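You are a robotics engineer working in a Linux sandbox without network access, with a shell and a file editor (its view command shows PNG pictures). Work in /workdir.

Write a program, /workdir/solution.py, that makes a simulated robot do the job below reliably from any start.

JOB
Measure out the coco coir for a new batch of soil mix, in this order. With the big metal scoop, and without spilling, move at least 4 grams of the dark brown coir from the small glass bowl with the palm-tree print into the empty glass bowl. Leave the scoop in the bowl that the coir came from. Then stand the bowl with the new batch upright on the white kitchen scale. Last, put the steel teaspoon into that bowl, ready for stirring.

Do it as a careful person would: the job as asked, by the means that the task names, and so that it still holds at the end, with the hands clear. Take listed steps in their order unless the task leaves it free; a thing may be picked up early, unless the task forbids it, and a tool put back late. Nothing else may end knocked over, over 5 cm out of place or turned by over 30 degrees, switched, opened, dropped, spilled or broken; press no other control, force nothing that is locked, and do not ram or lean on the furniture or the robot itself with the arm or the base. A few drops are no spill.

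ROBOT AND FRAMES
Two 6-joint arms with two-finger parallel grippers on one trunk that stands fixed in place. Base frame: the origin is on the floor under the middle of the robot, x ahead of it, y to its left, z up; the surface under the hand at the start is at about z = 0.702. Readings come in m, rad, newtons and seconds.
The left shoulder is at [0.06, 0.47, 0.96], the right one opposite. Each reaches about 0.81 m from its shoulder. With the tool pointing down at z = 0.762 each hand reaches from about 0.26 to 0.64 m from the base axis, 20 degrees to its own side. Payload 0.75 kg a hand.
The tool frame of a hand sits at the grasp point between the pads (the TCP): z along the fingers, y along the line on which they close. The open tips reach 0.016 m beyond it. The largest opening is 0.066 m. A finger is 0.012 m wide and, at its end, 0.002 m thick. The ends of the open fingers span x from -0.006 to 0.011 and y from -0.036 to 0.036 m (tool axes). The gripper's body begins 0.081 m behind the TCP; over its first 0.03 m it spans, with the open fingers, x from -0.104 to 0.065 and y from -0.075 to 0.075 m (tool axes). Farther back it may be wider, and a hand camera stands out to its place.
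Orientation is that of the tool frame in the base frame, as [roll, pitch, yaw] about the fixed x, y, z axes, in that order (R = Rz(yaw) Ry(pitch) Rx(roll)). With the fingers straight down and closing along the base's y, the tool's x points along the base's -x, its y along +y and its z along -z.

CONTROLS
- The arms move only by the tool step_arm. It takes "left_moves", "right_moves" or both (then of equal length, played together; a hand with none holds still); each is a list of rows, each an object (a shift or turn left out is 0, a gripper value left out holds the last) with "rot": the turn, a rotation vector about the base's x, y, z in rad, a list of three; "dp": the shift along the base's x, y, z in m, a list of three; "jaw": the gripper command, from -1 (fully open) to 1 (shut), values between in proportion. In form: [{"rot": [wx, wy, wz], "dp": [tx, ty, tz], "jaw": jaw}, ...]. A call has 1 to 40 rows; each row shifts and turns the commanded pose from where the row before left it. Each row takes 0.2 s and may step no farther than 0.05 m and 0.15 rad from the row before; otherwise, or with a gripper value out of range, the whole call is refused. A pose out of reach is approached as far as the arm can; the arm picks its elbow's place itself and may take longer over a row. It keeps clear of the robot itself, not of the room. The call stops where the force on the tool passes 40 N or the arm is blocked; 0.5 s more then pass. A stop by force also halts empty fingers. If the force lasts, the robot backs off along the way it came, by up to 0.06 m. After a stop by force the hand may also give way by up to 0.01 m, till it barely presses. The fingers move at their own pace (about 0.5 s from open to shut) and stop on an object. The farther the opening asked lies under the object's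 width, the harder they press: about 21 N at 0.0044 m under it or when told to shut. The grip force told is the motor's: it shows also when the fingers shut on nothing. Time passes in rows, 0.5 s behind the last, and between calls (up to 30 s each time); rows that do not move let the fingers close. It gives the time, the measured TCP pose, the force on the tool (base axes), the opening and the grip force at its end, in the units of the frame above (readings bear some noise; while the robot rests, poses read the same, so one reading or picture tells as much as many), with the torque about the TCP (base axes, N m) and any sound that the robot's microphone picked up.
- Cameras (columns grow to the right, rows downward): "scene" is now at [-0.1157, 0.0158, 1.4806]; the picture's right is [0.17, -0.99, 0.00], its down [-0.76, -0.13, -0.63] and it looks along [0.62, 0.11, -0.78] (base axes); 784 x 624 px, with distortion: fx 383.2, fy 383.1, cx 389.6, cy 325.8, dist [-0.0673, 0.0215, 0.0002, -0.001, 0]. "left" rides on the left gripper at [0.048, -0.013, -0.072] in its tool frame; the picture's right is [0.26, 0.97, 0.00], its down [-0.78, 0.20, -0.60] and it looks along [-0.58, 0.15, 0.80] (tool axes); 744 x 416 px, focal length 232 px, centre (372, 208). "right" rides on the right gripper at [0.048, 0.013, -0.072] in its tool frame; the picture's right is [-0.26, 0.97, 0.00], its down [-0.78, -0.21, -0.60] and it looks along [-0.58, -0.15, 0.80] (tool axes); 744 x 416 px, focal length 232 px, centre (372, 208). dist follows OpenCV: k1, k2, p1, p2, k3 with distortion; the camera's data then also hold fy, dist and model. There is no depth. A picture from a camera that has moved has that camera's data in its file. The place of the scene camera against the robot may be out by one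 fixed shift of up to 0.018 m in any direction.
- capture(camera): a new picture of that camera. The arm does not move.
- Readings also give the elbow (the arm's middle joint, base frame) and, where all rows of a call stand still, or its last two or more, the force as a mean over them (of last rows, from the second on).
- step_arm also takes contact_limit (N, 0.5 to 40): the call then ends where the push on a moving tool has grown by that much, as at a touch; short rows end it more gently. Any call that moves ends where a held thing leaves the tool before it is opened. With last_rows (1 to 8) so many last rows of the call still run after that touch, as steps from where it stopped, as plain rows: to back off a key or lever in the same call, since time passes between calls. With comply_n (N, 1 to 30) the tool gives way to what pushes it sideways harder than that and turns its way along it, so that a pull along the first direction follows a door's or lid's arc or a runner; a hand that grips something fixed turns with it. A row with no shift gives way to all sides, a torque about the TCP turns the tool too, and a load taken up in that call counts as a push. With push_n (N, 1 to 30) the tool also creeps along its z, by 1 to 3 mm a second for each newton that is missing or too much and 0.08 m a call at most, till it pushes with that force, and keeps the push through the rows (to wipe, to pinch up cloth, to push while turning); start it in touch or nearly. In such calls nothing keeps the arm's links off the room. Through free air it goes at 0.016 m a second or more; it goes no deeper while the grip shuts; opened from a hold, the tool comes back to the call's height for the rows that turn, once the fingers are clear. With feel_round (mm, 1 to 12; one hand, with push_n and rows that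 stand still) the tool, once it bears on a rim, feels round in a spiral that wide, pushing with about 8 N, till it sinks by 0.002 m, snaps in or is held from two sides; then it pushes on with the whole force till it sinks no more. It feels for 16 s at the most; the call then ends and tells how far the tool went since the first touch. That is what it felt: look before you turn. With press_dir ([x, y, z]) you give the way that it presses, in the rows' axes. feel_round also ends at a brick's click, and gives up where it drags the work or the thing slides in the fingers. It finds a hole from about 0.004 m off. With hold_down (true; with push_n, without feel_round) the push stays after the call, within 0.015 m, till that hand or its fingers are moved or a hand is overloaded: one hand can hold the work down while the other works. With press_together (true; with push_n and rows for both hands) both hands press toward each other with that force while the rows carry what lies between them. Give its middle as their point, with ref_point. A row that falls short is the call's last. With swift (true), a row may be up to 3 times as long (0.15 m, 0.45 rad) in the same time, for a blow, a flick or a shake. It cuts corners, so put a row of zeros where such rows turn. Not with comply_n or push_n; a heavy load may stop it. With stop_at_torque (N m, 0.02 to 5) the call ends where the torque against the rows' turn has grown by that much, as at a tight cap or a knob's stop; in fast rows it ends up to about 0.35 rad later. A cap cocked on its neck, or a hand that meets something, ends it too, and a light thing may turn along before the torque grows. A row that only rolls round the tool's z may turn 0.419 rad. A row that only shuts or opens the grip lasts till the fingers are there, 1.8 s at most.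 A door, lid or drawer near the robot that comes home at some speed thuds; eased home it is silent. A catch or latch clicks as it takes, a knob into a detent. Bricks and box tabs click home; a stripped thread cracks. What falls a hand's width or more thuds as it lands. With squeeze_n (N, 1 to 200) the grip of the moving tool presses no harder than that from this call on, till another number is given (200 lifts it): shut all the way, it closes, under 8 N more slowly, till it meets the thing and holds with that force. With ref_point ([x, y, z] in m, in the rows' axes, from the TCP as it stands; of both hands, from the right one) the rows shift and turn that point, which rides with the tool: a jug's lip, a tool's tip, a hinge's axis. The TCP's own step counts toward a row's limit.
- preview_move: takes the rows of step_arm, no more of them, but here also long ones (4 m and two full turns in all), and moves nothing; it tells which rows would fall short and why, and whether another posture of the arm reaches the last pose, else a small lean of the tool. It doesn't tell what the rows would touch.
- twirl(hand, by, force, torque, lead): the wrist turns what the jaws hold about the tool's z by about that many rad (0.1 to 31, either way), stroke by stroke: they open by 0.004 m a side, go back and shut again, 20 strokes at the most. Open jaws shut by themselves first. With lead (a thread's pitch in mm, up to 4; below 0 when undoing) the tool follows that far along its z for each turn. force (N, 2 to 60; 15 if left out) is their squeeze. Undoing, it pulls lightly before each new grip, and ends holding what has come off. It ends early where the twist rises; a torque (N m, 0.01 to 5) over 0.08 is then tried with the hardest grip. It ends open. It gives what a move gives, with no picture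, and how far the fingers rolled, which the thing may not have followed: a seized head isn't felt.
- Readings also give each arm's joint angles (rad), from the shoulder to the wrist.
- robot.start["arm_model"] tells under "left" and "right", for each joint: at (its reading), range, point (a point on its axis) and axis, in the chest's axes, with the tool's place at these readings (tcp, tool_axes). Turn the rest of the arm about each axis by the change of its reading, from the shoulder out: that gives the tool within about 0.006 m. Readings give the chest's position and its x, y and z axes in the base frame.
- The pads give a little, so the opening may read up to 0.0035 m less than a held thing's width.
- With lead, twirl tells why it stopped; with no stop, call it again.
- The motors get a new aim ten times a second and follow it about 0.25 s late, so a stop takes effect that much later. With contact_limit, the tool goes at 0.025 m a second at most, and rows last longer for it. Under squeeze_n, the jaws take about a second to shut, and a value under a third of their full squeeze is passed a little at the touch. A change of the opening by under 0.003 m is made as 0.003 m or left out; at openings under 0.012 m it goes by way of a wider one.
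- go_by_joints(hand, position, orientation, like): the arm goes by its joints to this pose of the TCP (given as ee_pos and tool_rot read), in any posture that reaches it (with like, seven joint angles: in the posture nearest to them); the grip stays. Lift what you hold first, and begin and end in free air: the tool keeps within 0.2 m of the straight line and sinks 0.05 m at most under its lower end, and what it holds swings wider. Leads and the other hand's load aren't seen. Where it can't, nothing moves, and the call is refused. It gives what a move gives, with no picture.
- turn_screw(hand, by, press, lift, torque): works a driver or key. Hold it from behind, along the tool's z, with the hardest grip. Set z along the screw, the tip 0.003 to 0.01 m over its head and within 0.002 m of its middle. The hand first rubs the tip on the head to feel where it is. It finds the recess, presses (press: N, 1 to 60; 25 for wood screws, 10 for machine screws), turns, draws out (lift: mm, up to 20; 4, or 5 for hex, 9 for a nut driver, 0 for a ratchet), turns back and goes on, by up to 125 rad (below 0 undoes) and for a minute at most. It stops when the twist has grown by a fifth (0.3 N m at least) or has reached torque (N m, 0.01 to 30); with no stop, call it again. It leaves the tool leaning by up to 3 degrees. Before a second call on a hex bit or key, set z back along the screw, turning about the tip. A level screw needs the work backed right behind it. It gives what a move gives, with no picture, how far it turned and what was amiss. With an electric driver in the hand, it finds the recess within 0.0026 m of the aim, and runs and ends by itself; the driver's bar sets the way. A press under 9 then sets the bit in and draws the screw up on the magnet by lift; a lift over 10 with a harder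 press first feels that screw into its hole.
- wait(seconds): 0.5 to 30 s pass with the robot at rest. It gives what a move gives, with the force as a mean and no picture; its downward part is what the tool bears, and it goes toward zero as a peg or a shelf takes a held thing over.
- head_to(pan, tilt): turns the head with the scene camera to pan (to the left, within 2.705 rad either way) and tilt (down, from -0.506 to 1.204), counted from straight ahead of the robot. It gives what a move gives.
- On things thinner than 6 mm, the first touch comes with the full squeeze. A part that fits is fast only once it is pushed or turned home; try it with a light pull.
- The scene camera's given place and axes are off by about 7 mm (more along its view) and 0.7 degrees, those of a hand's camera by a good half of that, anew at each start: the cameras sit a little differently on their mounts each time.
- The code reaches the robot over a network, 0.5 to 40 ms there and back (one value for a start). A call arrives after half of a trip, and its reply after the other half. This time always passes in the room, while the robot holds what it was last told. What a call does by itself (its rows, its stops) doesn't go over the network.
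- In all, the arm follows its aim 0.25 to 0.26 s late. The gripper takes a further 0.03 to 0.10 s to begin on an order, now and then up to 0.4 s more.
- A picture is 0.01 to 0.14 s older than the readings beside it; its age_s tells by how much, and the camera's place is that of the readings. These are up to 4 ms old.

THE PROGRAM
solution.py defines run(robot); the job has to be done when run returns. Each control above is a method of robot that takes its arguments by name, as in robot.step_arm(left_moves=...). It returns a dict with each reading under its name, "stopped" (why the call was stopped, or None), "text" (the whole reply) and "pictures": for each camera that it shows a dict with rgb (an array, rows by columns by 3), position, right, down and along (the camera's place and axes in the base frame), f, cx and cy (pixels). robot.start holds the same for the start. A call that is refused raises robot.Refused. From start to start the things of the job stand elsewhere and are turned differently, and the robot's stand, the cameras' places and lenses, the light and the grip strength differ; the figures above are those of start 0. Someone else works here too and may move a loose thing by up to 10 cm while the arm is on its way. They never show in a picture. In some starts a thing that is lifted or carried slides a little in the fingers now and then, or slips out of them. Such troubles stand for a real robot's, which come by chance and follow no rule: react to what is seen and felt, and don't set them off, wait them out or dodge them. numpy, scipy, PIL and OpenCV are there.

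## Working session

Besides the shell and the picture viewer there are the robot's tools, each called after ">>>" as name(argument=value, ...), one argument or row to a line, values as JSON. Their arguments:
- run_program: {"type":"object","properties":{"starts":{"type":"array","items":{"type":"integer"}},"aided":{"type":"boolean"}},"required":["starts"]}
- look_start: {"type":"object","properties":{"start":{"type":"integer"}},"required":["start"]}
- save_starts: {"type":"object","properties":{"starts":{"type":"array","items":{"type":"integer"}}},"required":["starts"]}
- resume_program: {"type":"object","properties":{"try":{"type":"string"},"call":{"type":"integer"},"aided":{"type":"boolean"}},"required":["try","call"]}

Start 0 reads:
clock: 0.0
left_ee_pos: [0.3181, 0.1555, 1.0617]
left_tool_rot: [3.131, -0.007, 3.14]
left_contact_force: [0.2, 0.5, 0.8]
left_ft_torque: [-0.06, -0.01, 0.01]
left_opening: 0.0659
left_gripper_force: 0.0
left_joint angles: [0.883, 0.171, 0.0, 1.346, 0.0, 1.639, 0.881]
left_elbow: [0.1299, 0.385, 1.245]
right_ee_pos: [0.2777, -0.0833, 1.0783]
right_tool_rot: [-3.133, -0.007, -3.138]
right_contact_force: [0.0, 0.1, 1.1]
right_ft_torque: [-0.01, 0.01, -0.01]
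right_opening: 0.0659
right_gripper_force: 0.0
right_joint angles: [1.058, 0.318, 0.0, 1.08, 0.002, 1.754, 1.054]
right_elbow: [0.134, -0.339, 1.2259]
chest position: [0.0, 0.0001, 0.96]
chest axes: [[1.0, -0.0002, 0.0], [0.0002, 1.0, 0.0], [0.0, 0.0, 1.0]]
head pan, tilt: [0.171, 0.888]
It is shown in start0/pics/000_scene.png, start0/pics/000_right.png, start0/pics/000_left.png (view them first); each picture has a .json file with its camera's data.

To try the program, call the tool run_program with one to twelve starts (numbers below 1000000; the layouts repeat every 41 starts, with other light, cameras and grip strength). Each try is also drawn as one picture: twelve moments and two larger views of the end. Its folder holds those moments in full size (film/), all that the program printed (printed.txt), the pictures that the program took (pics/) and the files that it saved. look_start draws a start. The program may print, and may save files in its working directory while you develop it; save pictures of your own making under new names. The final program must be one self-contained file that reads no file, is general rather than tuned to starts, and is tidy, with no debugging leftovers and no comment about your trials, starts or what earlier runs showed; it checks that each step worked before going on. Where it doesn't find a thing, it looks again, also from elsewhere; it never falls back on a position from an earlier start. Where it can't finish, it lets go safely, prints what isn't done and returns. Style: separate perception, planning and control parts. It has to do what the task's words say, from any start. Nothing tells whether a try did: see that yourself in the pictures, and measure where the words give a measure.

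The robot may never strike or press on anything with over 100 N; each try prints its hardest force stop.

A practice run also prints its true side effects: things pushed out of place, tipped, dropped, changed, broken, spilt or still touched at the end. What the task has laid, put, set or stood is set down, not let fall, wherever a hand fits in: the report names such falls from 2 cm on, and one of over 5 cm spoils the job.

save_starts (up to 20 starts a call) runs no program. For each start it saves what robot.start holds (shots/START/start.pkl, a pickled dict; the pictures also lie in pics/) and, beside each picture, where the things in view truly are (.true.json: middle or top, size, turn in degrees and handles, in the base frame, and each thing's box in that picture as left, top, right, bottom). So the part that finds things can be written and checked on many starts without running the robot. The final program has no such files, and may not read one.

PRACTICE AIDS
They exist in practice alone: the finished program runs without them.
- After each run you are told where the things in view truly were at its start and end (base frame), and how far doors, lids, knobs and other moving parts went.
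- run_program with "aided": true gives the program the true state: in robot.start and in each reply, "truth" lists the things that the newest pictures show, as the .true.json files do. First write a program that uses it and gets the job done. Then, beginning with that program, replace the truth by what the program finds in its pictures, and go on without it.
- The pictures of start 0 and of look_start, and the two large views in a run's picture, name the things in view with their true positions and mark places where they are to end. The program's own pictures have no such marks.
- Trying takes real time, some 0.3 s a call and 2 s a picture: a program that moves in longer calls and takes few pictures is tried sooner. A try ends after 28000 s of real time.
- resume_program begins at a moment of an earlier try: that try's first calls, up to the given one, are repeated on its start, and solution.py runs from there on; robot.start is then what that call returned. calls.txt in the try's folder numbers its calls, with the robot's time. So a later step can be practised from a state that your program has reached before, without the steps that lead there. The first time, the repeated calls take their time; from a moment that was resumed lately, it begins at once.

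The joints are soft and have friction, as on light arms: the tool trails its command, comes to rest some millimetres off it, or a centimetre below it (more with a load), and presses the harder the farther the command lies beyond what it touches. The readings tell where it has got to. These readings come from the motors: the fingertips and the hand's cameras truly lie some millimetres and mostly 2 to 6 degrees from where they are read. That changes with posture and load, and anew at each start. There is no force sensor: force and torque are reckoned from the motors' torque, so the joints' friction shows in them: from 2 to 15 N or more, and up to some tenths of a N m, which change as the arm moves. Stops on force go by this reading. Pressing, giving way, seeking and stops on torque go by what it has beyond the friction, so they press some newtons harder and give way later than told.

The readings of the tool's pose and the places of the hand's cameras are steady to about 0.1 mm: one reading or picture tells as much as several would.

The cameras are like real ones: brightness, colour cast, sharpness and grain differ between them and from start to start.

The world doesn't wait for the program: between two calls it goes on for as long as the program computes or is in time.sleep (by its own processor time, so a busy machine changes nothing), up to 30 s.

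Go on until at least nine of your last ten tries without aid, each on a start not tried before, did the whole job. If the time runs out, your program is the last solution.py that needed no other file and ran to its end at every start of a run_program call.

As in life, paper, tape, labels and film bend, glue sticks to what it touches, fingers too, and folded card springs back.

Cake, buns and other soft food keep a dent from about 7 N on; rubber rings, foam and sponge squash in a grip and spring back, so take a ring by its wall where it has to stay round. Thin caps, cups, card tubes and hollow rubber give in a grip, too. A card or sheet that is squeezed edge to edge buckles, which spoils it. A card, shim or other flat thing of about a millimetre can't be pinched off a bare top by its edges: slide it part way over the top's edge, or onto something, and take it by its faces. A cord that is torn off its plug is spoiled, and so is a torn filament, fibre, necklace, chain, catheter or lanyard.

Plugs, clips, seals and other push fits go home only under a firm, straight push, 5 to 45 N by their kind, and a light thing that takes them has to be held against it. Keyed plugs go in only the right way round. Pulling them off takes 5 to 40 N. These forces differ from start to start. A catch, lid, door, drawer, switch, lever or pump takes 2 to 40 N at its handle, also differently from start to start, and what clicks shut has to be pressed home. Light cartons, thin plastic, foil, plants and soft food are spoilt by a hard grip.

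```bash
cd /workdir; ls -laR . | head -60; cat start0/pics/*.json; nproc; free -g; python3 -c "import sys; print(sys.version)"; pip list 2>/dev/null
```

```text
.:
total 16
drwxr-xr-x  4 agent agent 4096 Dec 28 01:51 .
drwxr-xr-x 22 root  root  4096 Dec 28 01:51 ..
drwxr-xr-x  2 agent agent 4096 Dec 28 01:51 pics
drwxr-xr-x  3 agent agent 4096 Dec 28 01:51 start0

./pics:
total 8
drwxr-xr-x 2 agent agent 4096 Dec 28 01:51 .
drwxr-xr-x 4 agent agent 4096 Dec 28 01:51 ..

./start0:
total 12
drwxr-xr-x 3 agent agent 4096 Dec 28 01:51 .
drwxr-xr-x 4 agent agent 4096 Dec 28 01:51 ..
drwxr-xr-x 2 agent agent 4096 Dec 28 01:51 pics

./start0/pics:
total 1728
drwxr-xr-x 2 agent agent   4096 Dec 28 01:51 .
drwxr-xr-x 3 agent agent   4096 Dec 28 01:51 ..
-rw-r--r-- 1 agent agent    197 Jan  1  1970 000_left.json
-rw-r--r-- 1 agent agent 501249 Jan  1  1970 000_left.png
-rw-r--r-- 1 agent agent    200 Jan  1  1970 000_right.json
-rw-r--r-- 1 agent agent 518897 Jan  1  1970 000_right.png
-rw-r--r-- 1 agent agent    277 Jan  1  1970 000_scene.json
-rw-r--r-- 1 agent agent 721772 Jan  1  1970 000_scene.png
{"position": [0.2703, 0.143, 1.1334], "right": [-0.2526, 0.9675, 0.0135], "down": [0.7815, 0.1957, 0.5924], "along": [0.5705, 0.1602, -0.8056], "f": 231.5, "cx": 372.0, "cy": 208.0, "age_s": 0.037}{"position": [0.2297, -0.0698, 1.1508], "right": [0.2547, 0.967, -0.0093], "down": [0.7804, -0.1999, 0.5925], "along": [0.5711, -0.1581, -0.8056], "f": 231.5, "cx": 372.0, "cy": 208.0, "age_s": 0.048}{"position": [-0.1157, 0.0158, 1.4806], "right": [0.1699, -0.9855, 0.0], "down": [-0.7646, -0.1318, -0.6308], "along": [0.6216, 0.1072, -0.7759], "f": 383.2, "cx": 389.6, "cy": 325.8, "fy": 383.1, "dist": [-0.0673, 0.0215, 0.0002, -0.001, 0], "model": "radial", "age_s": 0.029}2
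               total        used        free      shared  buff/cache   available
Mem:               3           0           3           0           0           3
Swap:              0           0           0
3.13.15 (main, Aug  5 2026, 12:25:43) [GCC 15.3.0]
```

View /workdir/start0/pics/000_scene.png

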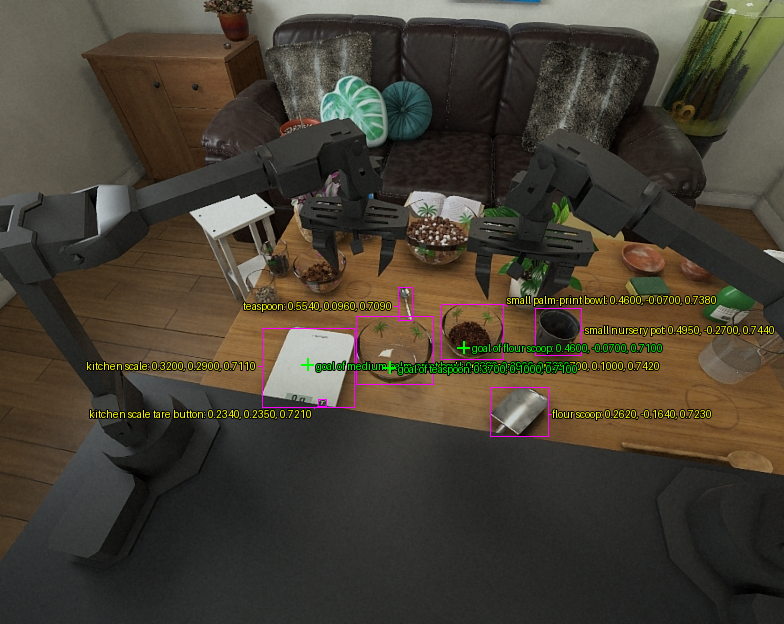

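View /workdir/start0/pics/000_right.png

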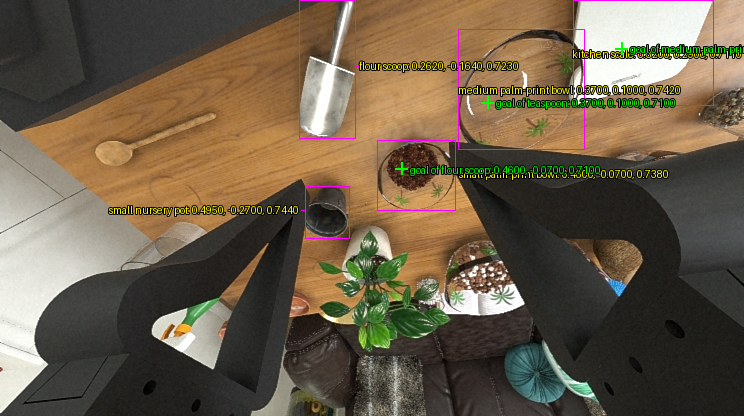

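View /workdir/start0/pics/000_left.png

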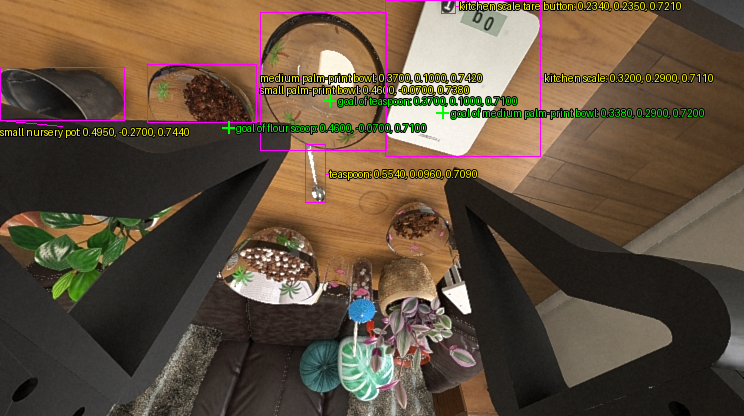

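>>> save_starts(
  starts=[0,1,2,3,4,5,6,7,8,9,10,11,12,13,14,15,16,17,18,19],
)

```text
shots/0: start.pkl, pics/000_scene.true.json, pics/000_right.true.json, pics/000_left.true.json
shots/1: start.pkl, pics/000_scene.true.json, pics/000_right.true.json, pics/000_left.true.json
shots/2: start.pkl, pics/000_scene.true.json, pics/000_right.true.json, pics/000_left.true.json
shots/3: start.pkl, pics/000_scene.true.json, pics/000_right.true.json, pics/000_left.true.json
shots/4: start.pkl, pics/000_scene.true.json, pics/000_right.true.json, pics/000_left.true.json
shots/5: start.pkl, pics/000_scene.true.json, pics/000_right.true.json, pics/000_left.true.json
shots/6: start.pkl, pics/000_scene.true.json, pics/000_right.true.json, pics/000_left.true.json
shots/7: start.pkl, pics/000_scene.true.json, pics/000_right.true.json, pics/000_left.true.json
shots/8: start.pkl, pics/000_scene.true.json, pics/000_right.true.json, pics/000_left.true.json
shots/9: start.pkl, pics/000_scene.true.json, pics/000_right.true.json, pics/000_left.true.json
shots/10: start.pkl, pics/000_scene.true.json, pics/000_right.true.json, pics/000_left.true.json
shots/11: start.pkl, pics/000_scene.true.json, pics/000_right.true.json, pics/000_left.true.json
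shots/12: start.pkl, pics/000_scene.true.json, pics/000_right.true.json, pics/000_left.true.json
shots/13: start.pkl, pics/000_scene.true.json, pics/000_right.true.json, pics/000_left.true.json
shots/14: start.pkl, pics/000_scene.true.json, pics/000_right.true.json, pics/000_left.true.json
shots/15: start.pkl, pics/000_scene.true.json, pics/000_right.true.json, pics/000_left.true.json
shots/16: start.pkl, pics/000_scene.true.json, pics/000_right.true.json, pics/000_left.true.json
shots/17: start.pkl, pics/000_scene.true.json, pics/000_right.true.json, pics/000_left.true.json
shots/18: start.pkl, pics/000_scene.true.json, pics/000_right.true.json, pics/000_left.true.json
shots/19: start.pkl, pics/000_scene.true.json, pics/000_right.true.json, pics/000_left.true.json
```

```bash
cd /workdir; ls -R shots | head -40; cat shots/0/pics/*.true.json; python3 -c "
import numpy, scipy, cv2, PIL; print(numpy.__version__, scipy.__version__, cv2.__version__, PIL.__version__)"; which gcc g++ cc; python3 -c "import matplotlib"; python3 -c "import mujoco"; python3 -c "import torch"
```

```text
shots:
0
1
10
11
12
13
14
15
16
17
18
19
2
3
4
5
6
7
8
9

shots/0:
pics
start.pkl

shots/0/pics:
000_left.json
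000_left.png
000_left.true.json
000_right.json
000_right.png
000_right.true.json
000_scene.json
000_scene.png
000_scene.true.json

shots/1:
pics
start.pkl
{"time_s": 0.0, "things": [{"name": "flour scoop", "centre": [0.262, -0.164, 0.723], "size": [0.219, 0.075, 0.041], "yaw": 142.0, "tilt": 0, "foot_top_z": [0.702, 0.743], "handles": [[0.21, -0.125, 0.727]]}, {"name": "small palm-print bowl", "centre": [0.46, -0.07, 0.738], "size": [0.144, 0.144, 0.073], "yaw": -90.0, "tilt": 0, "foot_top_z": [0.702, 0.775], "box": [147, 64, 256, 122]}, {"name": "medium palm-print bowl", "centre": [0.37, 0.1, 0.742], "size": [0.17, 0.17, 0.081], "yaw": -90.0, "tilt": 0, "foot_top_z": [0.702, 0.783], "box": [260, 12, 386, 150]}, {"name": "kitchen scale pan", "top": [0.338, 0.29, 0.72], "size": [0.146, 0.14], "yaw": -90.0}, {"name": "teaspoon", "centre": [0.554, 0.096, 0.709], "size": [0.14, 0.029, 0.014], "yaw": 19.0, "tilt": 0, "foot_top_z": [0.702, 0.716], "handles": [[0.536, 0.089, 0.709]], "box": [305, 144, 325, 202]}, {"name": "kitchen scale tare button", "centre": [0.234, 0.235, 0.721], "handles": [[0.234, 0.235, 0.723]], "moves": "slides", "axis": [0.0, 0.0, -1.0], "now": -0.0, "shut_open": [0.0, 0.002], "box": [441, 0, 455, 13]}, {"name": "kitchen scale", "centre": [0.32, 0.29, 0.711], "size": [0.17, 0.22, 0.018], "yaw": -90.0, "tilt": 0, "foot_top_z": [0.702, 0.72], "box": [385, 0, 540, 156]}, {"name": "small nursery pot", "centre": [0.495, -0.27, 0.744], "size": [0.095, 0.095, 0.085], "yaw": -90.0, "tilt": 0, "foot_top_z": [0.702, 0.787], "box": [0, 67, 124, 120]}]}{"time_s": 0.0, "things": [{"name": "flour scoop", "centre": [0.262, -0.164, 0.723], "size": [0.219, 0.075, 0.041], "yaw": 142.0, "tilt": 0, "foot_top_z": [0.702, 0.743], "handles": [[0.21, -0.125, 0.727]], "box": [299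, 0, 355, 138]}, {"name": "small palm-print bowl", "centre": [0.46, -0.07, 0.738], "size": [0.144, 0.144, 0.073], "yaw": -90.0, "tilt": 0, "foot_top_z": [0.702, 0.775], "box": [377, 140, 455, 210]}, {"name": "medium palm-print bowl", "centre": [0.37, 0.1, 0.742], "size": [0.17, 0.17, 0.081], "yaw": -90.0, "tilt": 0, "foot_top_z": [0.702, 0.783], "box": [458, 29, 584, 149]}, {"name": "kitchen scale pan", "top": [0.338, 0.29, 0.72], "size": [0.146, 0.14], "yaw": -90.0}, {"name": "teaspoon", "centre": [0.554, 0.096, 0.709], "size": [0.14, 0.029, 0.014], "yaw": 19.0, "tilt": 0, "foot_top_z": [0.702, 0.716], "handles": [[0.536, 0.089, 0.709]]}, {"name": "kitchen scale tare button", "centre": [0.234, 0.235, 0.721], "handles": [[0.234, 0.235, 0.723]], "moves": "slides", "axis": [0.0, 0.0, -1.0], "now": -0.0, "shut_open": [0.0, 0.002]}, {"name": "kitchen scale", "centre": [0.32, 0.29, 0.711], "size": [0.17, 0.22, 0.018], "yaw": -90.0, "tilt": 0, "foot_top_z": [0.702, 0.72], "box": [573, 0, 713, 105]}, {"name": "small nursery pot", "centre": [0.495, -0.27, 0.744], "size": [0.095, 0.095, 0.085], "yaw": -90.0, "tilt": 0, "foot_top_z": [0.702, 0.787], "box": [305, 186, 349, 238]}]}{"time_s": 0.0, "things": [{"name": "flour scoop", "centre": [0.262, -0.164, 0.723], "size": [0.219, 0.075, 0.041], "yaw": 142.0, "tilt": 0, "foot_top_z": [0.702, 0.743], "handles": [[0.21, -0.125, 0.727]], "box": [490, 387, 548, 436]}, {"name": "small palm-print bowl", "centre": [0.46, -0.07, 0.738], "size": [0.144, 0.144, 0.073], "yaw": -90.0, "tilt": 0, "foot_top_z": [0.702, 0.775], "box": [441, 304, 503, 359]}, {"name": "medium palm-print bowl", "centre": [0.37, 0.1, 0.742], "size": [0.17, 0.17, 0.081], "yaw": -90.0, "tilt": 0, "foot_top_z": [0.702, 0.783], "box": [356, 316, 433, 384]}, {"name": "kitchen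 scale pan", "top": [0.338, 0.29, 0.72], "size": [0.146, 0.14], "yaw": -90.0}, {"name": "teaspoon", "centre": [0.554, 0.096, 0.709], "size": [0.14, 0.029, 0.014], "yaw": 19.0, "tilt": 0, "foot_top_z": [0.702, 0.716], "handles": [[0.536, 0.089, 0.709]], "box": [398, 287, 412, 320]}, {"name": "kitchen scale tare button", "centre": [0.234, 0.235, 0.721], "handles": [[0.234, 0.235, 0.723]], "moves": "slides", "axis": [0.0, 0.0, -1.0], "now": -0.0, "shut_open": [0.0, 0.002], "box": [318, 399, 326, 406]}, {"name": "kitchen scale", "centre": [0.32, 0.29, 0.711], "size": [0.17, 0.22, 0.018], "yaw": -90.0, "tilt": 0, "foot_top_z": [0.702, 0.72], "box": [262, 328, 354, 407]}, {"name": "small nursery pot", "centre": [0.495, -0.27, 0.744], "size": [0.095, 0.095, 0.085], "yaw": -90.0, "tilt": 0, "foot_top_z": [0.702, 0.787], "box": [535, 308, 581, 355]}]}2.3.5 1.16.1 4.12.0 12.3.0which: no gcc in (/usr/local/sbin:/usr/local/bin:/usr/sbin:/usr/bin:/sbin:/bin)
which: no g++ in (/usr/local/sbin:/usr/local/bin:/usr/sbin:/usr/bin:/sbin:/bin)
which: no cc in (/usr/local/sbin:/usr/local/bin:/usr/sbin:/usr/bin:/sbin:/bin)
Traceback (most recent call last):
  File "<string>", line 1, in <module>
    import matplotlib
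ModuleNotFoundError: No module named 'matplotlib'
Traceback (most recent call last):
  File "<string>", line 1, in <module>
    import torch
ModuleNotFoundError: No module named 'torch'
```

>>> save_starts(
  starts=[20,21,22,23,24,25,26,27,28,29,30,31,32,33,34,35,36,37,38,39],
)

```text
shots/20: start.pkl, pics/000_scene.true.json, pics/000_right.true.json, pics/000_left.true.json
shots/21: start.pkl, pics/000_scene.true.json, pics/000_right.true.json, pics/000_left.true.json
shots/22: start.pkl, pics/000_scene.true.json, pics/000_right.true.json, pics/000_left.true.json
shots/23: start.pkl, pics/000_scene.true.json, pics/000_right.true.json, pics/000_left.true.json
shots/24: start.pkl, pics/000_scene.true.json, pics/000_right.true.json, pics/000_left.true.json
shots/25: start.pkl, pics/000_scene.true.json, pics/000_right.true.json, pics/000_left.true.json
shots/26: start.pkl, pics/000_scene.true.json, pics/000_right.true.json, pics/000_left.true.json
shots/27: start.pkl, pics/000_scene.true.json, pics/000_right.true.json, pics/000_left.true.json
shots/28: start.pkl, pics/000_scene.true.json, pics/000_right.true.json, pics/000_left.true.json
shots/29: start.pkl, pics/000_scene.true.json, pics/000_right.true.json, pics/000_left.true.json
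shots/30: start.pkl, pics/000_scene.true.json, pics/000_right.true.json, pics/000_left.true.json
shots/31: start.pkl, pics/000_scene.true.json, pics/000_right.true.json, pics/000_left.true.json
shots/32: start.pkl, pics/000_scene.true.json, pics/000_right.true.json, pics/000_left.true.json
shots/33: start.pkl, pics/000_scene.true.json, pics/000_right.true.json, pics/000_left.true.json
shots/34: start.pkl, pics/000_scene.true.json, pics/000_right.true.json, pics/000_left.true.json
shots/35: start.pkl, pics/000_scene.true.json, pics/000_right.true.json, pics/000_left.true.json
shots/36: start.pkl, pics/000_scene.true.json, pics/000_right.true.json, pics/000_left.true.json
shots/37: start.pkl, pics/000_scene.true.json, pics/000_right.true.json, pics/000_left.true.json
shots/38: start.pkl, pics/000_scene.true.json, pics/000_right.true.json, pics/000_left.true.json
shots/39: start.pkl, pics/000_scene.true.json, pics/000_right.true.json, pics/000_left.true.json
```

```bash
cd /workdir; python3 -c "
import pickle, numpy as np
s=pickle.load(open('shots/0/start.pkl','rb'))
def show(d,ind=0):
    for k,v in d.items():
        if isinstance(v,dict): print(' '*ind,k); show(v,ind+2)
        elif isinstance(v,np.ndarray) and v.size>30: print(' '*ind,k,v.shape,v.dtype)
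        else: print(' '*ind,k,repr(v))
show(s)
"
```

```text
 stopped None
 text 'clock: 0.0\nleft_ee_pos: [0.3181, 0.1555, 1.0617]\nleft_tool_rot: [3.131, -0.007, 3.14]\nleft_contact_force: [0.2, 0.5, 0.8]\nleft_ft_torque: [-0.06, -0.01, 0.01]\nleft_opening: 0.0659\nleft_gripper_force: 0.0\nleft_joint angles: [0.883, 0.171, 0.0, 1.346, 0.0, 1.639, 0.881]\nleft_elbow: [0.1299, 0.385, 1.245]\nright_ee_pos: [0.2777, -0.0833, 1.0783]\nright_tool_rot: [-3.133, -0.007, -3.138]\nright_contact_force: [0.0, 0.1, 1.1]\nright_ft_torque: [-0.01, 0.01, -0.01]\nright_opening: 0.0659\nright_gripper_force: 0.0\nright_joint angles: [1.058, 0.318, 0.0, 1.08, 0.002, 1.754, 1.054]\nright_elbow: [0.134, -0.339, 1.2259]\nchest position: [0.0, 0.0001, 0.96]\nchest axes: [[1.0, -0.0002, 0.0], [0.0002, 1.0, 0.0], [0.0, 0.0, 1.0]]\nhead pan, tilt: [0.171, 0.888]'
 clock 0.0
 left_ee_pos [0.3181, 0.1555, 1.0617]
 left_tool_rot [3.131, -0.007, 3.14]
 left_contact_force [0.2, 0.5, 0.8]
 left_ft_torque [-0.06, -0.01, 0.01]
 left_opening 0.0659
 left_gripper_force 0.0
 left_joint angles [0.883, 0.171, 0.0, 1.346, 0.0, 1.639, 0.881]
 left_elbow [0.1299, 0.385, 1.245]
 right_ee_pos [0.2777, -0.0833, 1.0783]
 right_tool_rot [-3.133, -0.007, -3.138]
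 right_contact_force [0.0, 0.1, 1.1]
 right_ft_torque [-0.01, 0.01, -0.01]
 right_opening 0.0659
 right_gripper_force 0.0
 right_joint angles [1.058, 0.318, 0.0, 1.08, 0.002, 1.754, 1.054]
 right_elbow [0.134, -0.339, 1.2259]
 chest position [0.0, 0.0001, 0.96]
 chest axes [[1.0, -0.0002, 0.0], [0.0002, 1.0, 0.0], [0.0, 0.0, 1.0]]
 head pan, tilt [0.171, 0.888]
 pictures
   scene
     position array([-0.1157,  0.0158,  1.4806])
     right array([ 0.1699, -0.9855,  0.    ])
     down array([-0.7646, -0.1318, -0.6308])
     along array([ 0.6216,  0.1072, -0.7759])
     f 383.2
     cx 389.6
     cy 325.8
     fy 383.1
     dist array([-0.0673,  0.0215,  0.0002, -0.001 ,  0.    ])
     model 'radial'
     age_s 0.029
     rgb (624, 784, 3) uint8
   right
     position array([ 0.2297, -0.0698,  1.1508])
     right array([ 0.2547,  0.967 , -0.0093])
     down array([ 0.7804, -0.1999,  0.5925])
     along array([ 0.5711, -0.1581, -0.8056])
     f 231.5
     cx 372.0
     cy 208.0
     age_s 0.048
     rgb (416, 744, 3) uint8
   left
     position array([0.2703, 0.143 , 1.1334])
     right array([-0.2526,  0.9675,  0.0135])
     down array([0.7815, 0.1957, 0.5924])
     along array([ 0.5705,  0.1602, -0.8056])
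     f 231.5
     cx 372.0
     cy 208.0
     age_s 0.037
     rgb (416, 744, 3) uint8
 arm_model
   left
     at [0.88366, 0.17157, 0.0, 1.34582, -0.00035, 1.63817, 0.88069]
     range [[-3.05433, 3.05433], [-1.81514, 1.22173], [0.0, 0.0], [0.03491, 3.10669], [-3.05433, 3.05433], [-1.8326, 2.19911], [-3.05433, 3.05433]]
     point [[0.06, 0.47, -0.048], [0.06, 0.47, 0.0], [0.06, 0.47, 0.0], [0.1297, 0.385, 0.2854], [0.2564, 0.2306, 0.2961], [0.3198, 0.1534, 0.3014], [0.3189, 0.1546, 0.1967]]
     axis [[0.0, 0.0, -1.0], [0.7731, 0.6343, 0.0], [0.0, 0.0, 0.0], [0.7731, 0.6343, 0.0], [-0.6334, 0.772, -0.0533], [0.773, 0.6344, 0.0004], [0.0086, -0.0111, 0.9999]]
     slides [False, False, False, False, False, False, False]
     tcp [0.3181, 0.1557, 0.1017]
     tool_axes [[-1.0, 0.002, 0.0078], [0.0021, 0.9999, 0.0111], [-0.0078, 0.0111, -0.9999]]
   right
     at [1.05697, 0.31782, 0.0, 1.07949, 0.00244, 1.75493, 1.05366]
     range [[-3.05433, 3.05433], [-1.81514, 1.22173], [0.0, 0.0], [0.03491, 3.10669], [-3.05433, 3.05433], [-1.8326, 2.19911], [-3.05433, 3.05433]]
     point [[0.06, -0.47, -0.0481], [0.06, -0.47, 0.0], [0.06, -0.47, 0.0], [0.1339, -0.3391, 0.2664], [0.2307, -0.1675, 0.3009], [0.2791, -0.0817, 0.3181], [0.2784, -0.0826, 0.2134]]
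     axis [[0.0, 0.0, 1.0], [-0.8709, 0.4915, 0.0], [0.0, 0.0, 0.0], [-0.8709, 0.4915, 0.0], [0.4841, 0.8578, 0.1725], [-0.8711, 0.4912, 0.0024], [-0.0073, -0.0082, -0.9999]]
     slides [False, False, False, False, False, False, False]
     tcp [0.2777, -0.0834, 0.1184]
     tool_axes [[-1.0, -0.003, 0.0066], [-0.003, 1.0, -0.0082], [-0.0065, -0.0082, -0.9999]]
```

>>> save_starts(
  starts=[40,41,42,43],
)

```text
shots/40: start.pkl, pics/000_scene.true.json, pics/000_right.true.json, pics/000_left.true.json
shots/41: start.pkl, pics/000_scene.true.json, pics/000_right.true.json, pics/000_left.true.json
shots/42: start.pkl, pics/000_scene.true.json, pics/000_right.true.json, pics/000_left.true.json
shots/43: start.pkl, pics/000_scene.true.json, pics/000_right.true.json, pics/000_left.true.json
```

```bash
cd /workdir; mkdir -p dev view; cat > dev/summ.py <<'E'
import pickle, json, numpy as np, glob,sys
for i in range(40):
    s=pickle.load(open(f'shots/{i}/start.pkl','rb'))
    T={}
    for c in ['scene','left','right']:
        for t in json.load(open(f'shots/{i}/pics/000_{c}.true.json'))['things']:
            T.setdefault(t['name'],t)
    def f(n):
        t=T.get(n)
        if not t: return '   --   '
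        c=t['centre']
        return f"({c[0]:.3f},{c[1]:+.3f},{c[2]:.3f},{t['yaw']:+4.0f})"
    print(i,'scoop',f('flour scoop'),'S',f('small palm-print bowl'),'M',f('medium palm-print bowl'),'sp',f('teaspoon'),'sc',f('kitchen scale'),'pot',f('small nursery pot'), [n for n in T if n not in ('flour scoop','small palm-print bowl','medium palm-print bowl','teaspoon','kitchen scale','small nursery pot','kitchen scale pan','kitchen scale tare button')])
for i in range(40):
    s=pickle.load(open(f'shots/{i}/start.pkl','rb'))
    T={}
    for c in ['scene','left','right']:
        for t in json.load(open(f'shots/{i}/pics/000_{c}.true.json'))['things']:
            T.setdefault(t['name'],t)
    print(i,s['left_ee_pos'],s['right_ee_pos'],s['head pan, tilt'],s['chest position'],s['pictures']['scene']['f'],s['pictures']['left']['f'],[T[n]['size'] for n in ('flour scoop','small palm-print bowl','medium palm-print bowl','teaspoon','kitchen scale') if n in T])
E
python3 dev/summ.py
```

```text
0 scoop (0.262,-0.164,0.723,+142) S (0.460,-0.070,0.738, -90) M (0.370,+0.100,0.742, -90) sp (0.554,+0.096,0.709, +19) sc (0.320,+0.290,0.711, -90) pot (0.495,-0.270,0.744, -90) []
1 scoop (0.323,-0.315,0.723,-129) S (0.510,-0.220,0.738, -90) M (0.420,-0.050,0.742, -90) sp (0.554,-0.057,0.709, +84) sc (0.370,+0.140,0.711, -90) pot (0.545,-0.420,0.744, -90) ['plain glass tumbler', 'small flamingo bowl', 'potted climbing plant']
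2 scoop (0.274,-0.307,0.723, -84) S (0.477,-0.197,0.738,+114) M (0.391,-0.001,0.742,+178) sp (0.530,+0.100,0.709, -90) sc (0.370,+0.190,0.711, -90) pot (0.545,-0.370,0.744, -90) ['small flamingo bowl', 'potted climbing plant']
3 scoop (0.330,-0.227,0.723,-124) S (0.510,-0.120,0.738, -90) M (0.420,+0.050,0.742, -90) sp (0.606,+0.088,0.709,+127) sc (0.370,+0.240,0.711, -90) pot (0.545,-0.320,0.744, -90) []
4 scoop (0.263,-0.176,0.723, +87) S (0.460,-0.152,0.738,+120) M (0.381,+0.055,0.742,  -2) sp (0.588,+0.110,0.709,-135) sc (0.370,+0.240,0.711, -90) pot (0.545,-0.320,0.744, -90) ['plain glass tumbler', 'small flamingo bowl']
5 scoop (0.235,-0.210,0.723,-124) S (0.460,-0.170,0.738, -90) M (0.370,+0.000,0.742, -90) sp (0.578,+0.045,0.709, +21) sc (0.320,+0.190,0.711, -90) pot (0.495,-0.370,0.744, -90) []
6 scoop (0.319,-0.161,0.723, +96) S (0.460,-0.120,0.738, -90) M (0.370,+0.050,0.742, -90) sp (0.531,+0.095,0.709, -58) sc (0.320,+0.240,0.711, -90) pot (0.495,-0.320,0.744, -90) ['small flamingo bowl', 'plain glass tumbler', 'potted climbing plant']
7 scoop (0.308,-0.189,0.723, +33) S (0.510,-0.120,0.738, -90) M (0.420,+0.050,0.742, -90) sp (0.610,+0.090,0.709,-163) sc (0.370,+0.240,0.711, -90) pot (0.545,-0.320,0.744, -90) ['small flamingo bowl']
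8 scoop (0.270,-0.291,0.723, -81) S (0.410,-0.170,0.738, -90) M (0.320,+0.000,0.742, -90) sp (0.493,+0.012,0.709, -23) sc (0.270,+0.190,0.711, -90) pot (0.445,-0.370,0.744, -90) ['potted climbing plant']
9 scoop (0.249,-0.136,0.723, +92) S (0.510,-0.120,0.738, -90) M (0.420,+0.050,0.742, -90) sp (0.603,+0.103,0.709, -33) sc (0.370,+0.240,0.711, -90) pot (0.545,-0.320,0.744, -90) []
10 scoop (0.270,-0.400,0.723, -86) S (0.410,-0.220,0.738, -90) M (0.320,-0.050,0.742, -90) sp (0.497,-0.021,0.709, -36) sc (0.270,+0.140,0.711, -90) pot (0.445,-0.420,0.744, -90) ['small flamingo bowl', 'potted climbing plant', 'plain glass tumbler', 'paper cocktail parasol']
11 scoop (0.293,-0.381,0.723,+113) S (0.460,-0.220,0.738, -90) M (0.370,-0.050,0.742, -90) sp (0.480,+0.050,0.709, -90) sc (0.320,+0.140,0.711, -90) pot (0.495,-0.420,0.744, -90) ['potted climbing plant', 'small flamingo bowl', 'plain glass tumbler']
12 scoop (0.258,-0.123,0.723,+162) S (0.460,-0.070,0.738, -90) M (0.370,+0.100,0.742, -90) sp (0.557,+0.107,0.709, +57) sc (0.320,+0.290,0.711, -90) pot (0.495,-0.270,0.744, -90) ['potted climbing plant', 'small flamingo bowl', 'plain glass tumbler']
13 scoop (0.310,-0.220,0.723, +90) S (0.437,-0.210,0.738, +86) M (0.370,+0.000,0.742, -90) sp (0.542,+0.059,0.709, -26) sc (0.320,+0.190,0.711, -90) pot (0.495,-0.370,0.744, -90) ['potted climbing plant']
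14 scoop (0.255,-0.361,0.723,+133) S (0.460,-0.220,0.738, -90) M (0.370,-0.050,0.742, -90) sp (0.552,-0.054,0.709,-150) sc (0.320,+0.140,0.711, -90) pot (0.495,-0.420,0.744, -90) ['small flamingo bowl', 'plain glass tumbler']
15 scoop (0.274,-0.170,0.723, -75) S (0.510,-0.020,0.738, -90) M (0.420,+0.150,0.742, -90) sp (0.638,+0.153,0.709,+103) sc (0.370,+0.340,0.711, -90) pot (0.545,-0.220,0.744, -90) ['potted climbing plant']
16 scoop (0.250,-0.205,0.723,-160) S (0.460,-0.170,0.738, -90) M (0.370,+0.000,0.742, -90) sp (0.579,+0.058,0.709, -86) sc (0.320,+0.190,0.711, -90) pot    --    ['small flamingo bowl', 'plain glass tumbler', 'palm-print tumbler', 'paper cocktail parasol']
17 scoop (0.295,-0.200,0.723, +81) S (0.478,-0.158,0.738,  +9) M (0.420,+0.050,0.742, -90) sp (0.606,+0.160,0.709,-176) sc (0.370,+0.240,0.711, -90) pot    --    []
18 scoop (0.245,-0.155,0.723, +17) S (0.460,-0.070,0.738, -90) M (0.370,+0.100,0.742, -90) sp (0.583,+0.159,0.709, +27) sc (0.320,+0.290,0.711, -90) pot (0.495,-0.270,0.744, -90) ['potted climbing plant']
19 scoop (0.237,-0.232,0.723, +45) S (0.460,-0.170,0.738, -90) M (0.370,+0.000,0.742, -90) sp (0.566,+0.044,0.709,+120) sc (0.320,+0.190,0.711, -90) pot (0.495,-0.370,0.744, -90) ['small flamingo bowl', 'plain glass tumbler', 'potted climbing plant']
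20 scoop (0.281,-0.253,0.723,-136) S (0.473,-0.173,0.738,+177) M (0.420,+0.050,0.742, -90) sp (0.530,+0.150,0.709, -90) sc (0.370,+0.240,0.711, -90) pot (0.545,-0.320,0.744, -90) ['potted climbing plant']
21 scoop (0.250,-0.157,0.723,  -4) S (0.460,-0.070,0.738, -90) M (0.370,+0.100,0.742, -90) sp (0.581,+0.134,0.709, +22) sc (0.320,+0.290,0.711, -90) pot (0.495,-0.270,0.744, -90) ['potted climbing plant', 'small flamingo bowl', 'plain glass tumbler']
22 scoop (0.309,-0.176,0.723, +78) S (0.510,-0.020,0.738, -90) M (0.420,+0.150,0.742, -90) sp (0.622,+0.160,0.709, +56) sc (0.370,+0.340,0.711, -90) pot (0.545,-0.220,0.744, -90) ['small flamingo bowl', 'potted climbing plant']
23 scoop (0.260,-0.180,0.723, +67) S (0.460,-0.070,0.738, -90) M (0.370,+0.100,0.742, -90) sp (0.543,+0.098,0.709, -45) sc (0.320,+0.290,0.711, -90) pot (0.495,-0.270,0.744, -90) ['small flamingo bowl', 'plain glass tumbler', 'potted climbing plant']
24 scoop (0.260,-0.163,0.723, +77) S (0.460,-0.120,0.738, -90) M (0.321,+0.056,0.742, +91) sp (0.555,+0.108,0.709, -69) sc (0.320,+0.240,0.711, -90) pot (0.495,-0.320,0.744, -90) ['small flamingo bowl', 'plain glass tumbler']
25 scoop (0.305,-0.331,0.723, -79) S (0.460,-0.170,0.738, -90) M (0.370,+0.000,0.742, -90) sp (0.537,-0.013,0.709,+134) sc (0.320,+0.190,0.711, -90) pot (0.495,-0.370,0.744, -90) ['potted climbing plant', 'small flamingo bowl', 'plain glass tumbler']
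26 scoop (0.239,-0.275,0.723, -94) S (0.469,-0.243,0.738, -99) M (0.420,-0.050,0.742, -90) sp (0.568,-0.024,0.709,-118) sc (0.370,+0.140,0.711, -90) pot (0.545,-0.420,0.744, -90) ['potted climbing plant', 'plain glass tumbler', 'small flamingo bowl']
27 scoop (0.318,-0.253,0.723,-114) S (0.510,-0.120,0.738, -90) M (0.420,+0.050,0.742, -90) sp (0.582,+0.085,0.709,+144) sc (0.370,+0.240,0.711, -90) pot (0.545,-0.320,0.744, -90) []
28 scoop (0.250,-0.258,0.723,+162) S (0.460,-0.170,0.738, -90) M (0.370,+0.000,0.742, -90) sp (0.582,+0.063,0.709,-159) sc (0.320,+0.190,0.711, -90) pot (0.495,-0.370,0.744, -90) []
29 scoop (0.264,-0.185,0.723, +99) S (0.510,-0.170,0.738, -90) M (0.420,+0.000,0.742, -90) sp (0.580,-0.019,0.709,-124) sc (0.370,+0.190,0.711, -90) pot (0.545,-0.370,0.744, -90) ['small flamingo bowl', 'plain glass tumbler']
30 scoop (0.271,-0.134,0.723,+125) S (0.486,-0.038,0.738, -87) M (0.420,+0.150,0.742, -90) sp (0.636,+0.205,0.709, -29) sc (0.370,+0.340,0.711, -90) pot (0.545,-0.220,0.744, -90) ['potted climbing plant']
31 scoop (0.299,-0.223,0.723,-148) S (0.510,-0.120,0.738, -90) M (0.420,+0.050,0.742, -90) sp (0.518,+0.231,0.709, -97) sc (0.370,+0.240,0.711, -90) pot    --    []
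32 scoop (0.253,-0.177,0.723,+161) S (0.460,-0.070,0.738, -90) M (0.370,+0.100,0.742, -90) sp (0.545,+0.161,0.709,-159) sc (0.320,+0.290,0.711, -90) pot (0.495,-0.270,0.744, -90) []
33 scoop (0.252,-0.184,0.723,-147) S (0.460,-0.120,0.738, -90) M (0.370,+0.050,0.742, -90) sp (0.480,+0.150,0.709, -90) sc (0.320,+0.240,0.711, -90) pot (0.495,-0.320,0.744, -90) ['plain glass tumbler', 'small flamingo bowl', 'potted climbing plant', 'palm-print tumbler']
34 scoop (0.244,-0.133,0.723,+142) S (0.460,-0.070,0.738, -90) M (0.370,+0.100,0.742, -90) sp (0.582,+0.116,0.709, -81) sc (0.320,+0.290,0.711, -90) pot (0.495,-0.270,0.744, -90) ['small flamingo bowl', 'plain glass tumbler', 'palm-print tumbler']
35 scoop (0.273,-0.225,0.723, +70) S (0.460,-0.070,0.738, -90) M (0.370,+0.100,0.742, -90) sp (0.596,+0.162,0.709,-158) sc (0.320,+0.290,0.711, -90) pot (0.495,-0.270,0.744, -90) ['small flamingo bowl', 'plain glass tumbler', 'potted climbing plant']
36 scoop (0.294,-0.259,0.723,-171) S (0.510,-0.120,0.738, -90) M (0.420,+0.050,0.742, -90) sp (0.530,+0.150,0.709, -90) sc (0.370,+0.240,0.711, -90) pot    --    []
37 scoop (0.243,-0.264,0.723, -54) S (0.447,-0.135,0.738,  +1) M (0.370,+0.050,0.742, -90) sp (0.540,+0.049,0.709, -59) sc (0.320,+0.240,0.711, -90) pot (0.495,-0.320,0.744, -90) ['small flamingo bowl', 'potted climbing plant', 'plain glass tumbler']
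38 scoop (0.280,-0.258,0.723,+123) S (0.460,-0.170,0.738, -90) M (0.370,+0.000,0.742, -90) sp (0.597,+0.036,0.709,+104) sc (0.320,+0.190,0.711, -90) pot (0.495,-0.370,0.744, -90) ['small flamingo bowl', 'plain glass tumbler', 'potted climbing plant']
39 scoop (0.261,-0.193,0.723,-180) S (0.460,-0.170,0.738, -90) M (0.370,+0.000,0.742, -90) sp (0.568,+0.065,0.709,-133) sc (0.320,+0.190,0.711, -90) pot (0.495,-0.370,0.744, -90) ['small flamingo bowl', 'plain glass tumbler']
0 [0.3181, 0.1555, 1.0617] [0.2777, -0.0833, 1.0783] [0.171, 0.888] [0.0, 0.0001, 0.96] 383.2 231.5 [[0.219, 0.075, 0.041], [0.144, 0.144, 0.073], [0.17, 0.17, 0.081], [0.14, 0.029, 0.014], [0.17, 0.22, 0.018]]
1 [0.3465, 0.07, 0.9676] [0.3894, -0.3263, 1.0409] [-0.155, 0.915] [-0.0001, 0.0002, 0.96] 421.9 231.5 [[0.219, 0.075, 0.041], [0.144, 0.144, 0.073], [0.17, 0.17, 0.081], [0.14, 0.029, 0.014], [0.17, 0.22, 0.018]]
2 [0.3476, 0.0675, 0.9873] [0.3672, -0.2006, 1.0341] [-0.187, 1.134] [-0.0, 0.0001, 0.96] 336.3 231.5 [[0.219, 0.075, 0.041], [0.144, 0.144, 0.073], [0.17, 0.17, 0.081], [0.14, 0.029, 0.014], [0.17, 0.22, 0.018]]
3 [0.3302, 0.1289, 1.0527] [0.3238, -0.1432, 1.0635] [-0.035, 0.88] [-0.0002, 0.0001, 0.9599] 419.4 231.5 [[0.219, 0.075, 0.041], [0.144, 0.144, 0.073], [0.17, 0.17, 0.081], [0.14, 0.029, 0.014], [0.17, 0.22, 0.018]]
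4 [0.372, 0.191, 1.0273] [0.3316, -0.1256, 1.012] [0.145, 1.154] [0.0002, 0.0, 0.9601] 342.2 231.5 [[0.219, 0.075, 0.041], [0.144, 0.144, 0.073], [0.17, 0.17, 0.081], [0.14, 0.029, 0.014], [0.17, 0.22, 0.018]]
5 [0.2801, 0.075, 1.054] [0.3166, -0.1591, 1.0395] [0.099, 0.99] [-0.0001, 0.0002, 0.9599] 423.6 231.5 [[0.219, 0.075, 0.041], [0.144, 0.144, 0.073], [0.17, 0.17, 0.081], [0.14, 0.029, 0.014], [0.17, 0.22, 0.018]]
6 [0.3762, 0.1838, 1.0126] [0.3327, -0.1209, 1.0388] [0.304, 1.115] [0.0, -0.0, 0.96] 333.7 231.5 [[0.219, 0.075, 0.041], [0.144, 0.144, 0.073], [0.17, 0.17, 0.081], [0.14, 0.029, 0.014], [0.17, 0.22, 0.018]]
7 [0.3306, 0.1266, 0.9899] [0.3359, -0.1116, 1.0022] [0.18, 1.012] [-0.0001, -0.0001, 0.9601] 368.7 231.5 [[0.219, 0.075, 0.041], [0.144, 0.144, 0.073], [0.17, 0.17, 0.081], [0.14, 0.029, 0.014], [0.17, 0.22, 0.018]]
8 [0.2789, 0.08, 1.0633] [0.363, -0.2084, 1.0517] [-0.323, 1.152] [-0.0001, 0.0002, 0.9601] 422.5 231.5 [[0.219, 0.075, 0.041], [0.144, 0.144, 0.073], [0.17, 0.17, 0.081], [0.14, 0.029, 0.014], [0.17, 0.22, 0.018]]
9 [0.3324, 0.1231, 1.0149] [0.3154, -0.1615, 1.0679] [0.202, 0.876] [0.0001, 0.0, 0.9599] 407.3 231.5 [[0.219, 0.075, 0.041], [0.144, 0.144, 0.073], [0.17, 0.17, 0.081], [0.14, 0.029, 0.014], [0.17, 0.22, 0.018]]
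10 [0.354, 0.0095, 0.9902] [0.3499, -0.2926, 1.0648] [-0.325, 1.005] [-0.0003, -0.0001, 0.9599] 335.3 231.5 [[0.219, 0.075, 0.041], [0.144, 0.144, 0.073], [0.17, 0.17, 0.081], [0.14, 0.029, 0.014], [0.17, 0.22, 0.018]]
11 [0.3464, 0.0728, 0.9966] [0.4425, -0.3996, 1.0689] [-0.143, 0.97] [-0.0, 0.0, 0.96] 386.4 231.5 [[0.219, 0.075, 0.041], [0.144, 0.144, 0.073], [0.17, 0.17, 0.081], [0.14, 0.029, 0.014], [0.17, 0.22, 0.018]]
12 [0.3451, 0.2367, 1.0632] [0.3929, -0.1423, 0.9686] [0.188, 1.114] [-0.0001, 0.0001, 0.9599] 329.1 231.5 [[0.219, 0.075, 0.041], [0.144, 0.144, 0.073], [0.17, 0.17, 0.081], [0.14, 0.029, 0.014], [0.17, 0.22, 0.018]]
13 [0.2779, 0.0852, 1.0697] [0.3745, -0.1867, 1.0128] [0.091, 0.855] [-0.0, 0.0002, 0.9599] 367.3 231.5 [[0.219, 0.075, 0.041], [0.144, 0.144, 0.073], [0.17, 0.17, 0.081], [0.14, 0.029, 0.014], [0.17, 0.22, 0.018]]
14 [0.3534, 0.0224, 0.9978] [0.3425, -0.2395, 1.0979] [-0.365, 1.009] [-0.0001, 0.0001, 0.96] 352.0 231.5 [[0.219, 0.075, 0.041], [0.144, 0.144, 0.073], [0.17, 0.17, 0.081], [0.14, 0.029, 0.014], [0.17, 0.22, 0.018]]
15 [0.3348, 0.2511, 1.0929] [0.3404, -0.0972, 1.018] [0.009, 0.967] [0.0001, -0.0001, 0.9599] 393.5 231.5 [[0.219, 0.075, 0.041], [0.144, 0.144, 0.073], [0.17, 0.17, 0.081], [0.14, 0.029, 0.014], [0.17, 0.22, 0.018]]
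16 [0.3944, 0.138, 0.9677] [0.262, -0.1242, 1.0949] [-0.171, 0.991] [0.0, -0.0001, 0.9599] 358.7 231.5 [[0.219, 0.075, 0.041], [0.144, 0.144, 0.073], [0.17, 0.17, 0.081], [0.14, 0.029, 0.014], [0.17, 0.22, 0.018]]
17 [0.2746, 0.093, 1.0554] [0.2654, -0.1176, 1.0872] [-0.155, 0.813] [-0.0, -0.0001, 0.9599] 419.4 231.5 [[0.219, 0.075, 0.041], [0.144, 0.144, 0.073], [0.17, 0.17, 0.081], [0.14, 0.029, 0.014], [0.17, 0.22, 0.018]]
18 [0.2607, 0.1277, 1.0781] [0.3431, -0.0873, 1.0142] [0.202, 1.133] [0.0, -0.0, 0.96] 364.9 231.5 [[0.219, 0.075, 0.041], [0.144, 0.144, 0.073], [0.17, 0.17, 0.081], [0.14, 0.029, 0.014], [0.17, 0.22, 0.018]]
19 [0.3282, 0.1338, 1.0472] [0.325, -0.14, 1.0134] [-0.192, 1.066] [0.0, 0.0, 0.9601] 341.7 231.5 [[0.219, 0.075, 0.041], [0.144, 0.144, 0.073], [0.17, 0.17, 0.081], [0.14, 0.029, 0.014], [0.17, 0.22, 0.018]]
20 [0.3238, 0.1423, 1.0361] [0.3923, -0.1447, 0.9674] [-0.098, 0.997] [0.0, -0.0, 0.96] 425.8 231.5 [[0.219, 0.075, 0.041], [0.144, 0.144, 0.073], [0.17, 0.17, 0.081], [0.14, 0.029, 0.014], [0.17, 0.22, 0.018]]
21 [0.3705, 0.1941, 1.0101] [0.3434, -0.0841, 0.9679] [-0.103, 1.105] [0.0001, 0.0, 0.96] 395.9 231.5 [[0.219, 0.075, 0.041], [0.144, 0.144, 0.073], [0.17, 0.17, 0.081], [0.14, 0.029, 0.014], [0.17, 0.22, 0.018]]
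22 [0.3559, 0.2195, 1.0092] [0.3463, -0.0725, 1.0241] [0.016, 0.805] [0.0, 0.0, 0.9599] 419.3 231.5 [[0.219, 0.075, 0.041], [0.144, 0.144, 0.073], [0.17, 0.17, 0.081], [0.14, 0.029, 0.014], [0.17, 0.22, 0.018]]
23 [0.362, 0.21, 1.0298] [0.3269, -0.1359, 1.0243] [0.093, 1.033] [-0.0, 0.0001, 0.96] 369.8 231.5 [[0.219, 0.075, 0.041], [0.144, 0.144, 0.073], [0.17, 0.17, 0.081], [0.14, 0.029, 0.014], [0.17, 0.22, 0.018]]
24 [0.3789, 0.1765, 1.0073] [0.3346, -0.116, 1.0395] [-0.178, 0.935] [-0.0001, 0.0, 0.96] 416.9 231.5 [[0.219, 0.075, 0.041], [0.144, 0.144, 0.073], [0.17, 0.17, 0.081], [0.14, 0.029, 0.014], [0.17, 0.22, 0.018]]
25 [0.3378, 0.1053, 1.0043] [0.4165, -0.243, 1.0147] [-0.054, 0.824] [0.0, 0.0001, 0.9599] 418.6 231.5 [[0.219, 0.075, 0.041], [0.144, 0.144, 0.073], [0.17, 0.17, 0.081], [0.14, 0.029, 0.014], [0.17, 0.22, 0.018]]
26 [0.3416, 0.0938, 1.0072] [0.4325, -0.3514, 1.0351] [-0.04, 1.061] [-0.0001, 0.0, 0.9599] 402.5 231.5 [[0.219, 0.075, 0.041], [0.144, 0.144, 0.073], [0.17, 0.17, 0.081], [0.14, 0.029, 0.014], [0.17, 0.22, 0.018]]
27 [0.337, 0.1098, 1.0374] [0.3354, -0.1141, 0.998] [-0.204, 1.042] [-0.0, -0.0, 0.96] 430.9 231.5 [[0.219, 0.075, 0.041], [0.144, 0.144, 0.073], [0.17, 0.17, 0.081], [0.14, 0.029, 0.014], [0.17, 0.22, 0.018]]
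28 [0.2762, 0.09, 1.0855] [0.3139, -0.1647, 1.0415] [-0.297, 0.93] [-0.0001, 0.0, 0.96] 386.3 231.5 [[0.219, 0.075, 0.041], [0.144, 0.144, 0.073], [0.17, 0.17, 0.081], [0.14, 0.029, 0.014], [0.17, 0.22, 0.018]]
29 [0.3447, 0.082, 0.9678] [0.3237, -0.1435, 1.0287] [-0.117, 1.119] [0.0, -0.0, 0.9599] 362.5 231.5 [[0.219, 0.075, 0.041], [0.144, 0.144, 0.073], [0.17, 0.17, 0.081], [0.14, 0.029, 0.014], [0.17, 0.22, 0.018]]
30 [0.3372, 0.2478, 1.0746] [0.3435, -0.0845, 1.0341] [0.316, 1.045] [0.0001, -0.0, 0.9599] 349.8 231.5 [[0.219, 0.075, 0.041], [0.144, 0.144, 0.073], [0.17, 0.17, 0.081], [0.14, 0.029, 0.014], [0.17, 0.22, 0.018]]
31 [0.32, 0.1519, 1.0325] [0.2793, -0.078, 1.0546] [-0.009, 1.061] [0.0002, -0.0001, 0.9601] 368.1 231.5 [[0.219, 0.075, 0.041], [0.144, 0.144, 0.073], [0.17, 0.17, 0.081], [0.14, 0.029, 0.014], [0.17, 0.22, 0.018]]
32 [0.3202, 0.1517, 1.017] [0.2708, -0.1038, 1.0629] [-0.019, 0.997] [-0.0, 0.0001, 0.96] 393.7 231.5 [[0.219, 0.075, 0.041], [0.144, 0.144, 0.073], [0.17, 0.17, 0.081], [0.14, 0.029, 0.014], [0.17, 0.22, 0.018]]
33 [0.3604, 0.2117, 1.0019] [0.329, -0.1319, 1.0049] [0.182, 1.014] [0.0002, 0.0001, 0.9602] 435.9 231.5 [[0.219, 0.075, 0.041], [0.144, 0.144, 0.073], [0.17, 0.17, 0.081], [0.14, 0.029, 0.014], [0.17, 0.22, 0.018]]
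34 [0.3763, 0.2688, 1.0044] [0.2778, -0.0836, 1.0752] [0.136, 1.051] [-0.0, -0.0001, 0.9601] 440.1 231.5 [[0.219, 0.075, 0.041], [0.144, 0.144, 0.073], [0.17, 0.17, 0.081], [0.14, 0.029, 0.014], [0.17, 0.22, 0.018]]
35 [0.3722, 0.1911, 0.9897] [0.3375, -0.1068, 1.0394] [-0.058, 0.979] [-0.0, 0.0001, 0.9601] 439.3 231.5 [[0.219, 0.075, 0.041], [0.144, 0.144, 0.073], [0.17, 0.17, 0.081], [0.14, 0.029, 0.014], [0.17, 0.22, 0.018]]
36 [0.3114, 0.1696, 1.0499] [0.2671, -0.1134, 1.0721] [-0.148, 1.129] [0.0001, -0.0, 0.9599] 363.8 231.5 [[0.219, 0.075, 0.041], [0.144, 0.144, 0.073], [0.17, 0.17, 0.081], [0.14, 0.029, 0.014], [0.17, 0.22, 0.018]]
37 [0.3235, 0.1442, 0.9964] [0.3252, -0.1401, 1.0242] [-0.206, 1.056] [-0.0001, -0.0, 0.9602] 328.3 231.5 [[0.219, 0.075, 0.041], [0.144, 0.144, 0.073], [0.17, 0.17, 0.081], [0.14, 0.029, 0.014], [0.17, 0.22, 0.018]]
38 [0.3471, 0.0719, 1.0015] [0.3467, -0.2343, 1.0756] [-0.147, 1.002] [-0.0001, 0.0001, 0.96] 407.3 231.5 [[0.219, 0.075, 0.041], [0.144, 0.144, 0.073], [0.17, 0.17, 0.081], [0.14, 0.029, 0.014], [0.17, 0.22, 0.018]]
39 [0.337, 0.1088, 1.0041] [0.3136, -0.1647, 1.0463] [-0.19, 0.925] [0.0002, 0.0, 0.96] 341.4 231.5 [[0.219, 0.075, 0.041], [0.144, 0.144, 0.073], [0.17, 0.17, 0.081], [0.14, 0.029, 0.014], [0.17, 0.22, 0.018]]
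```

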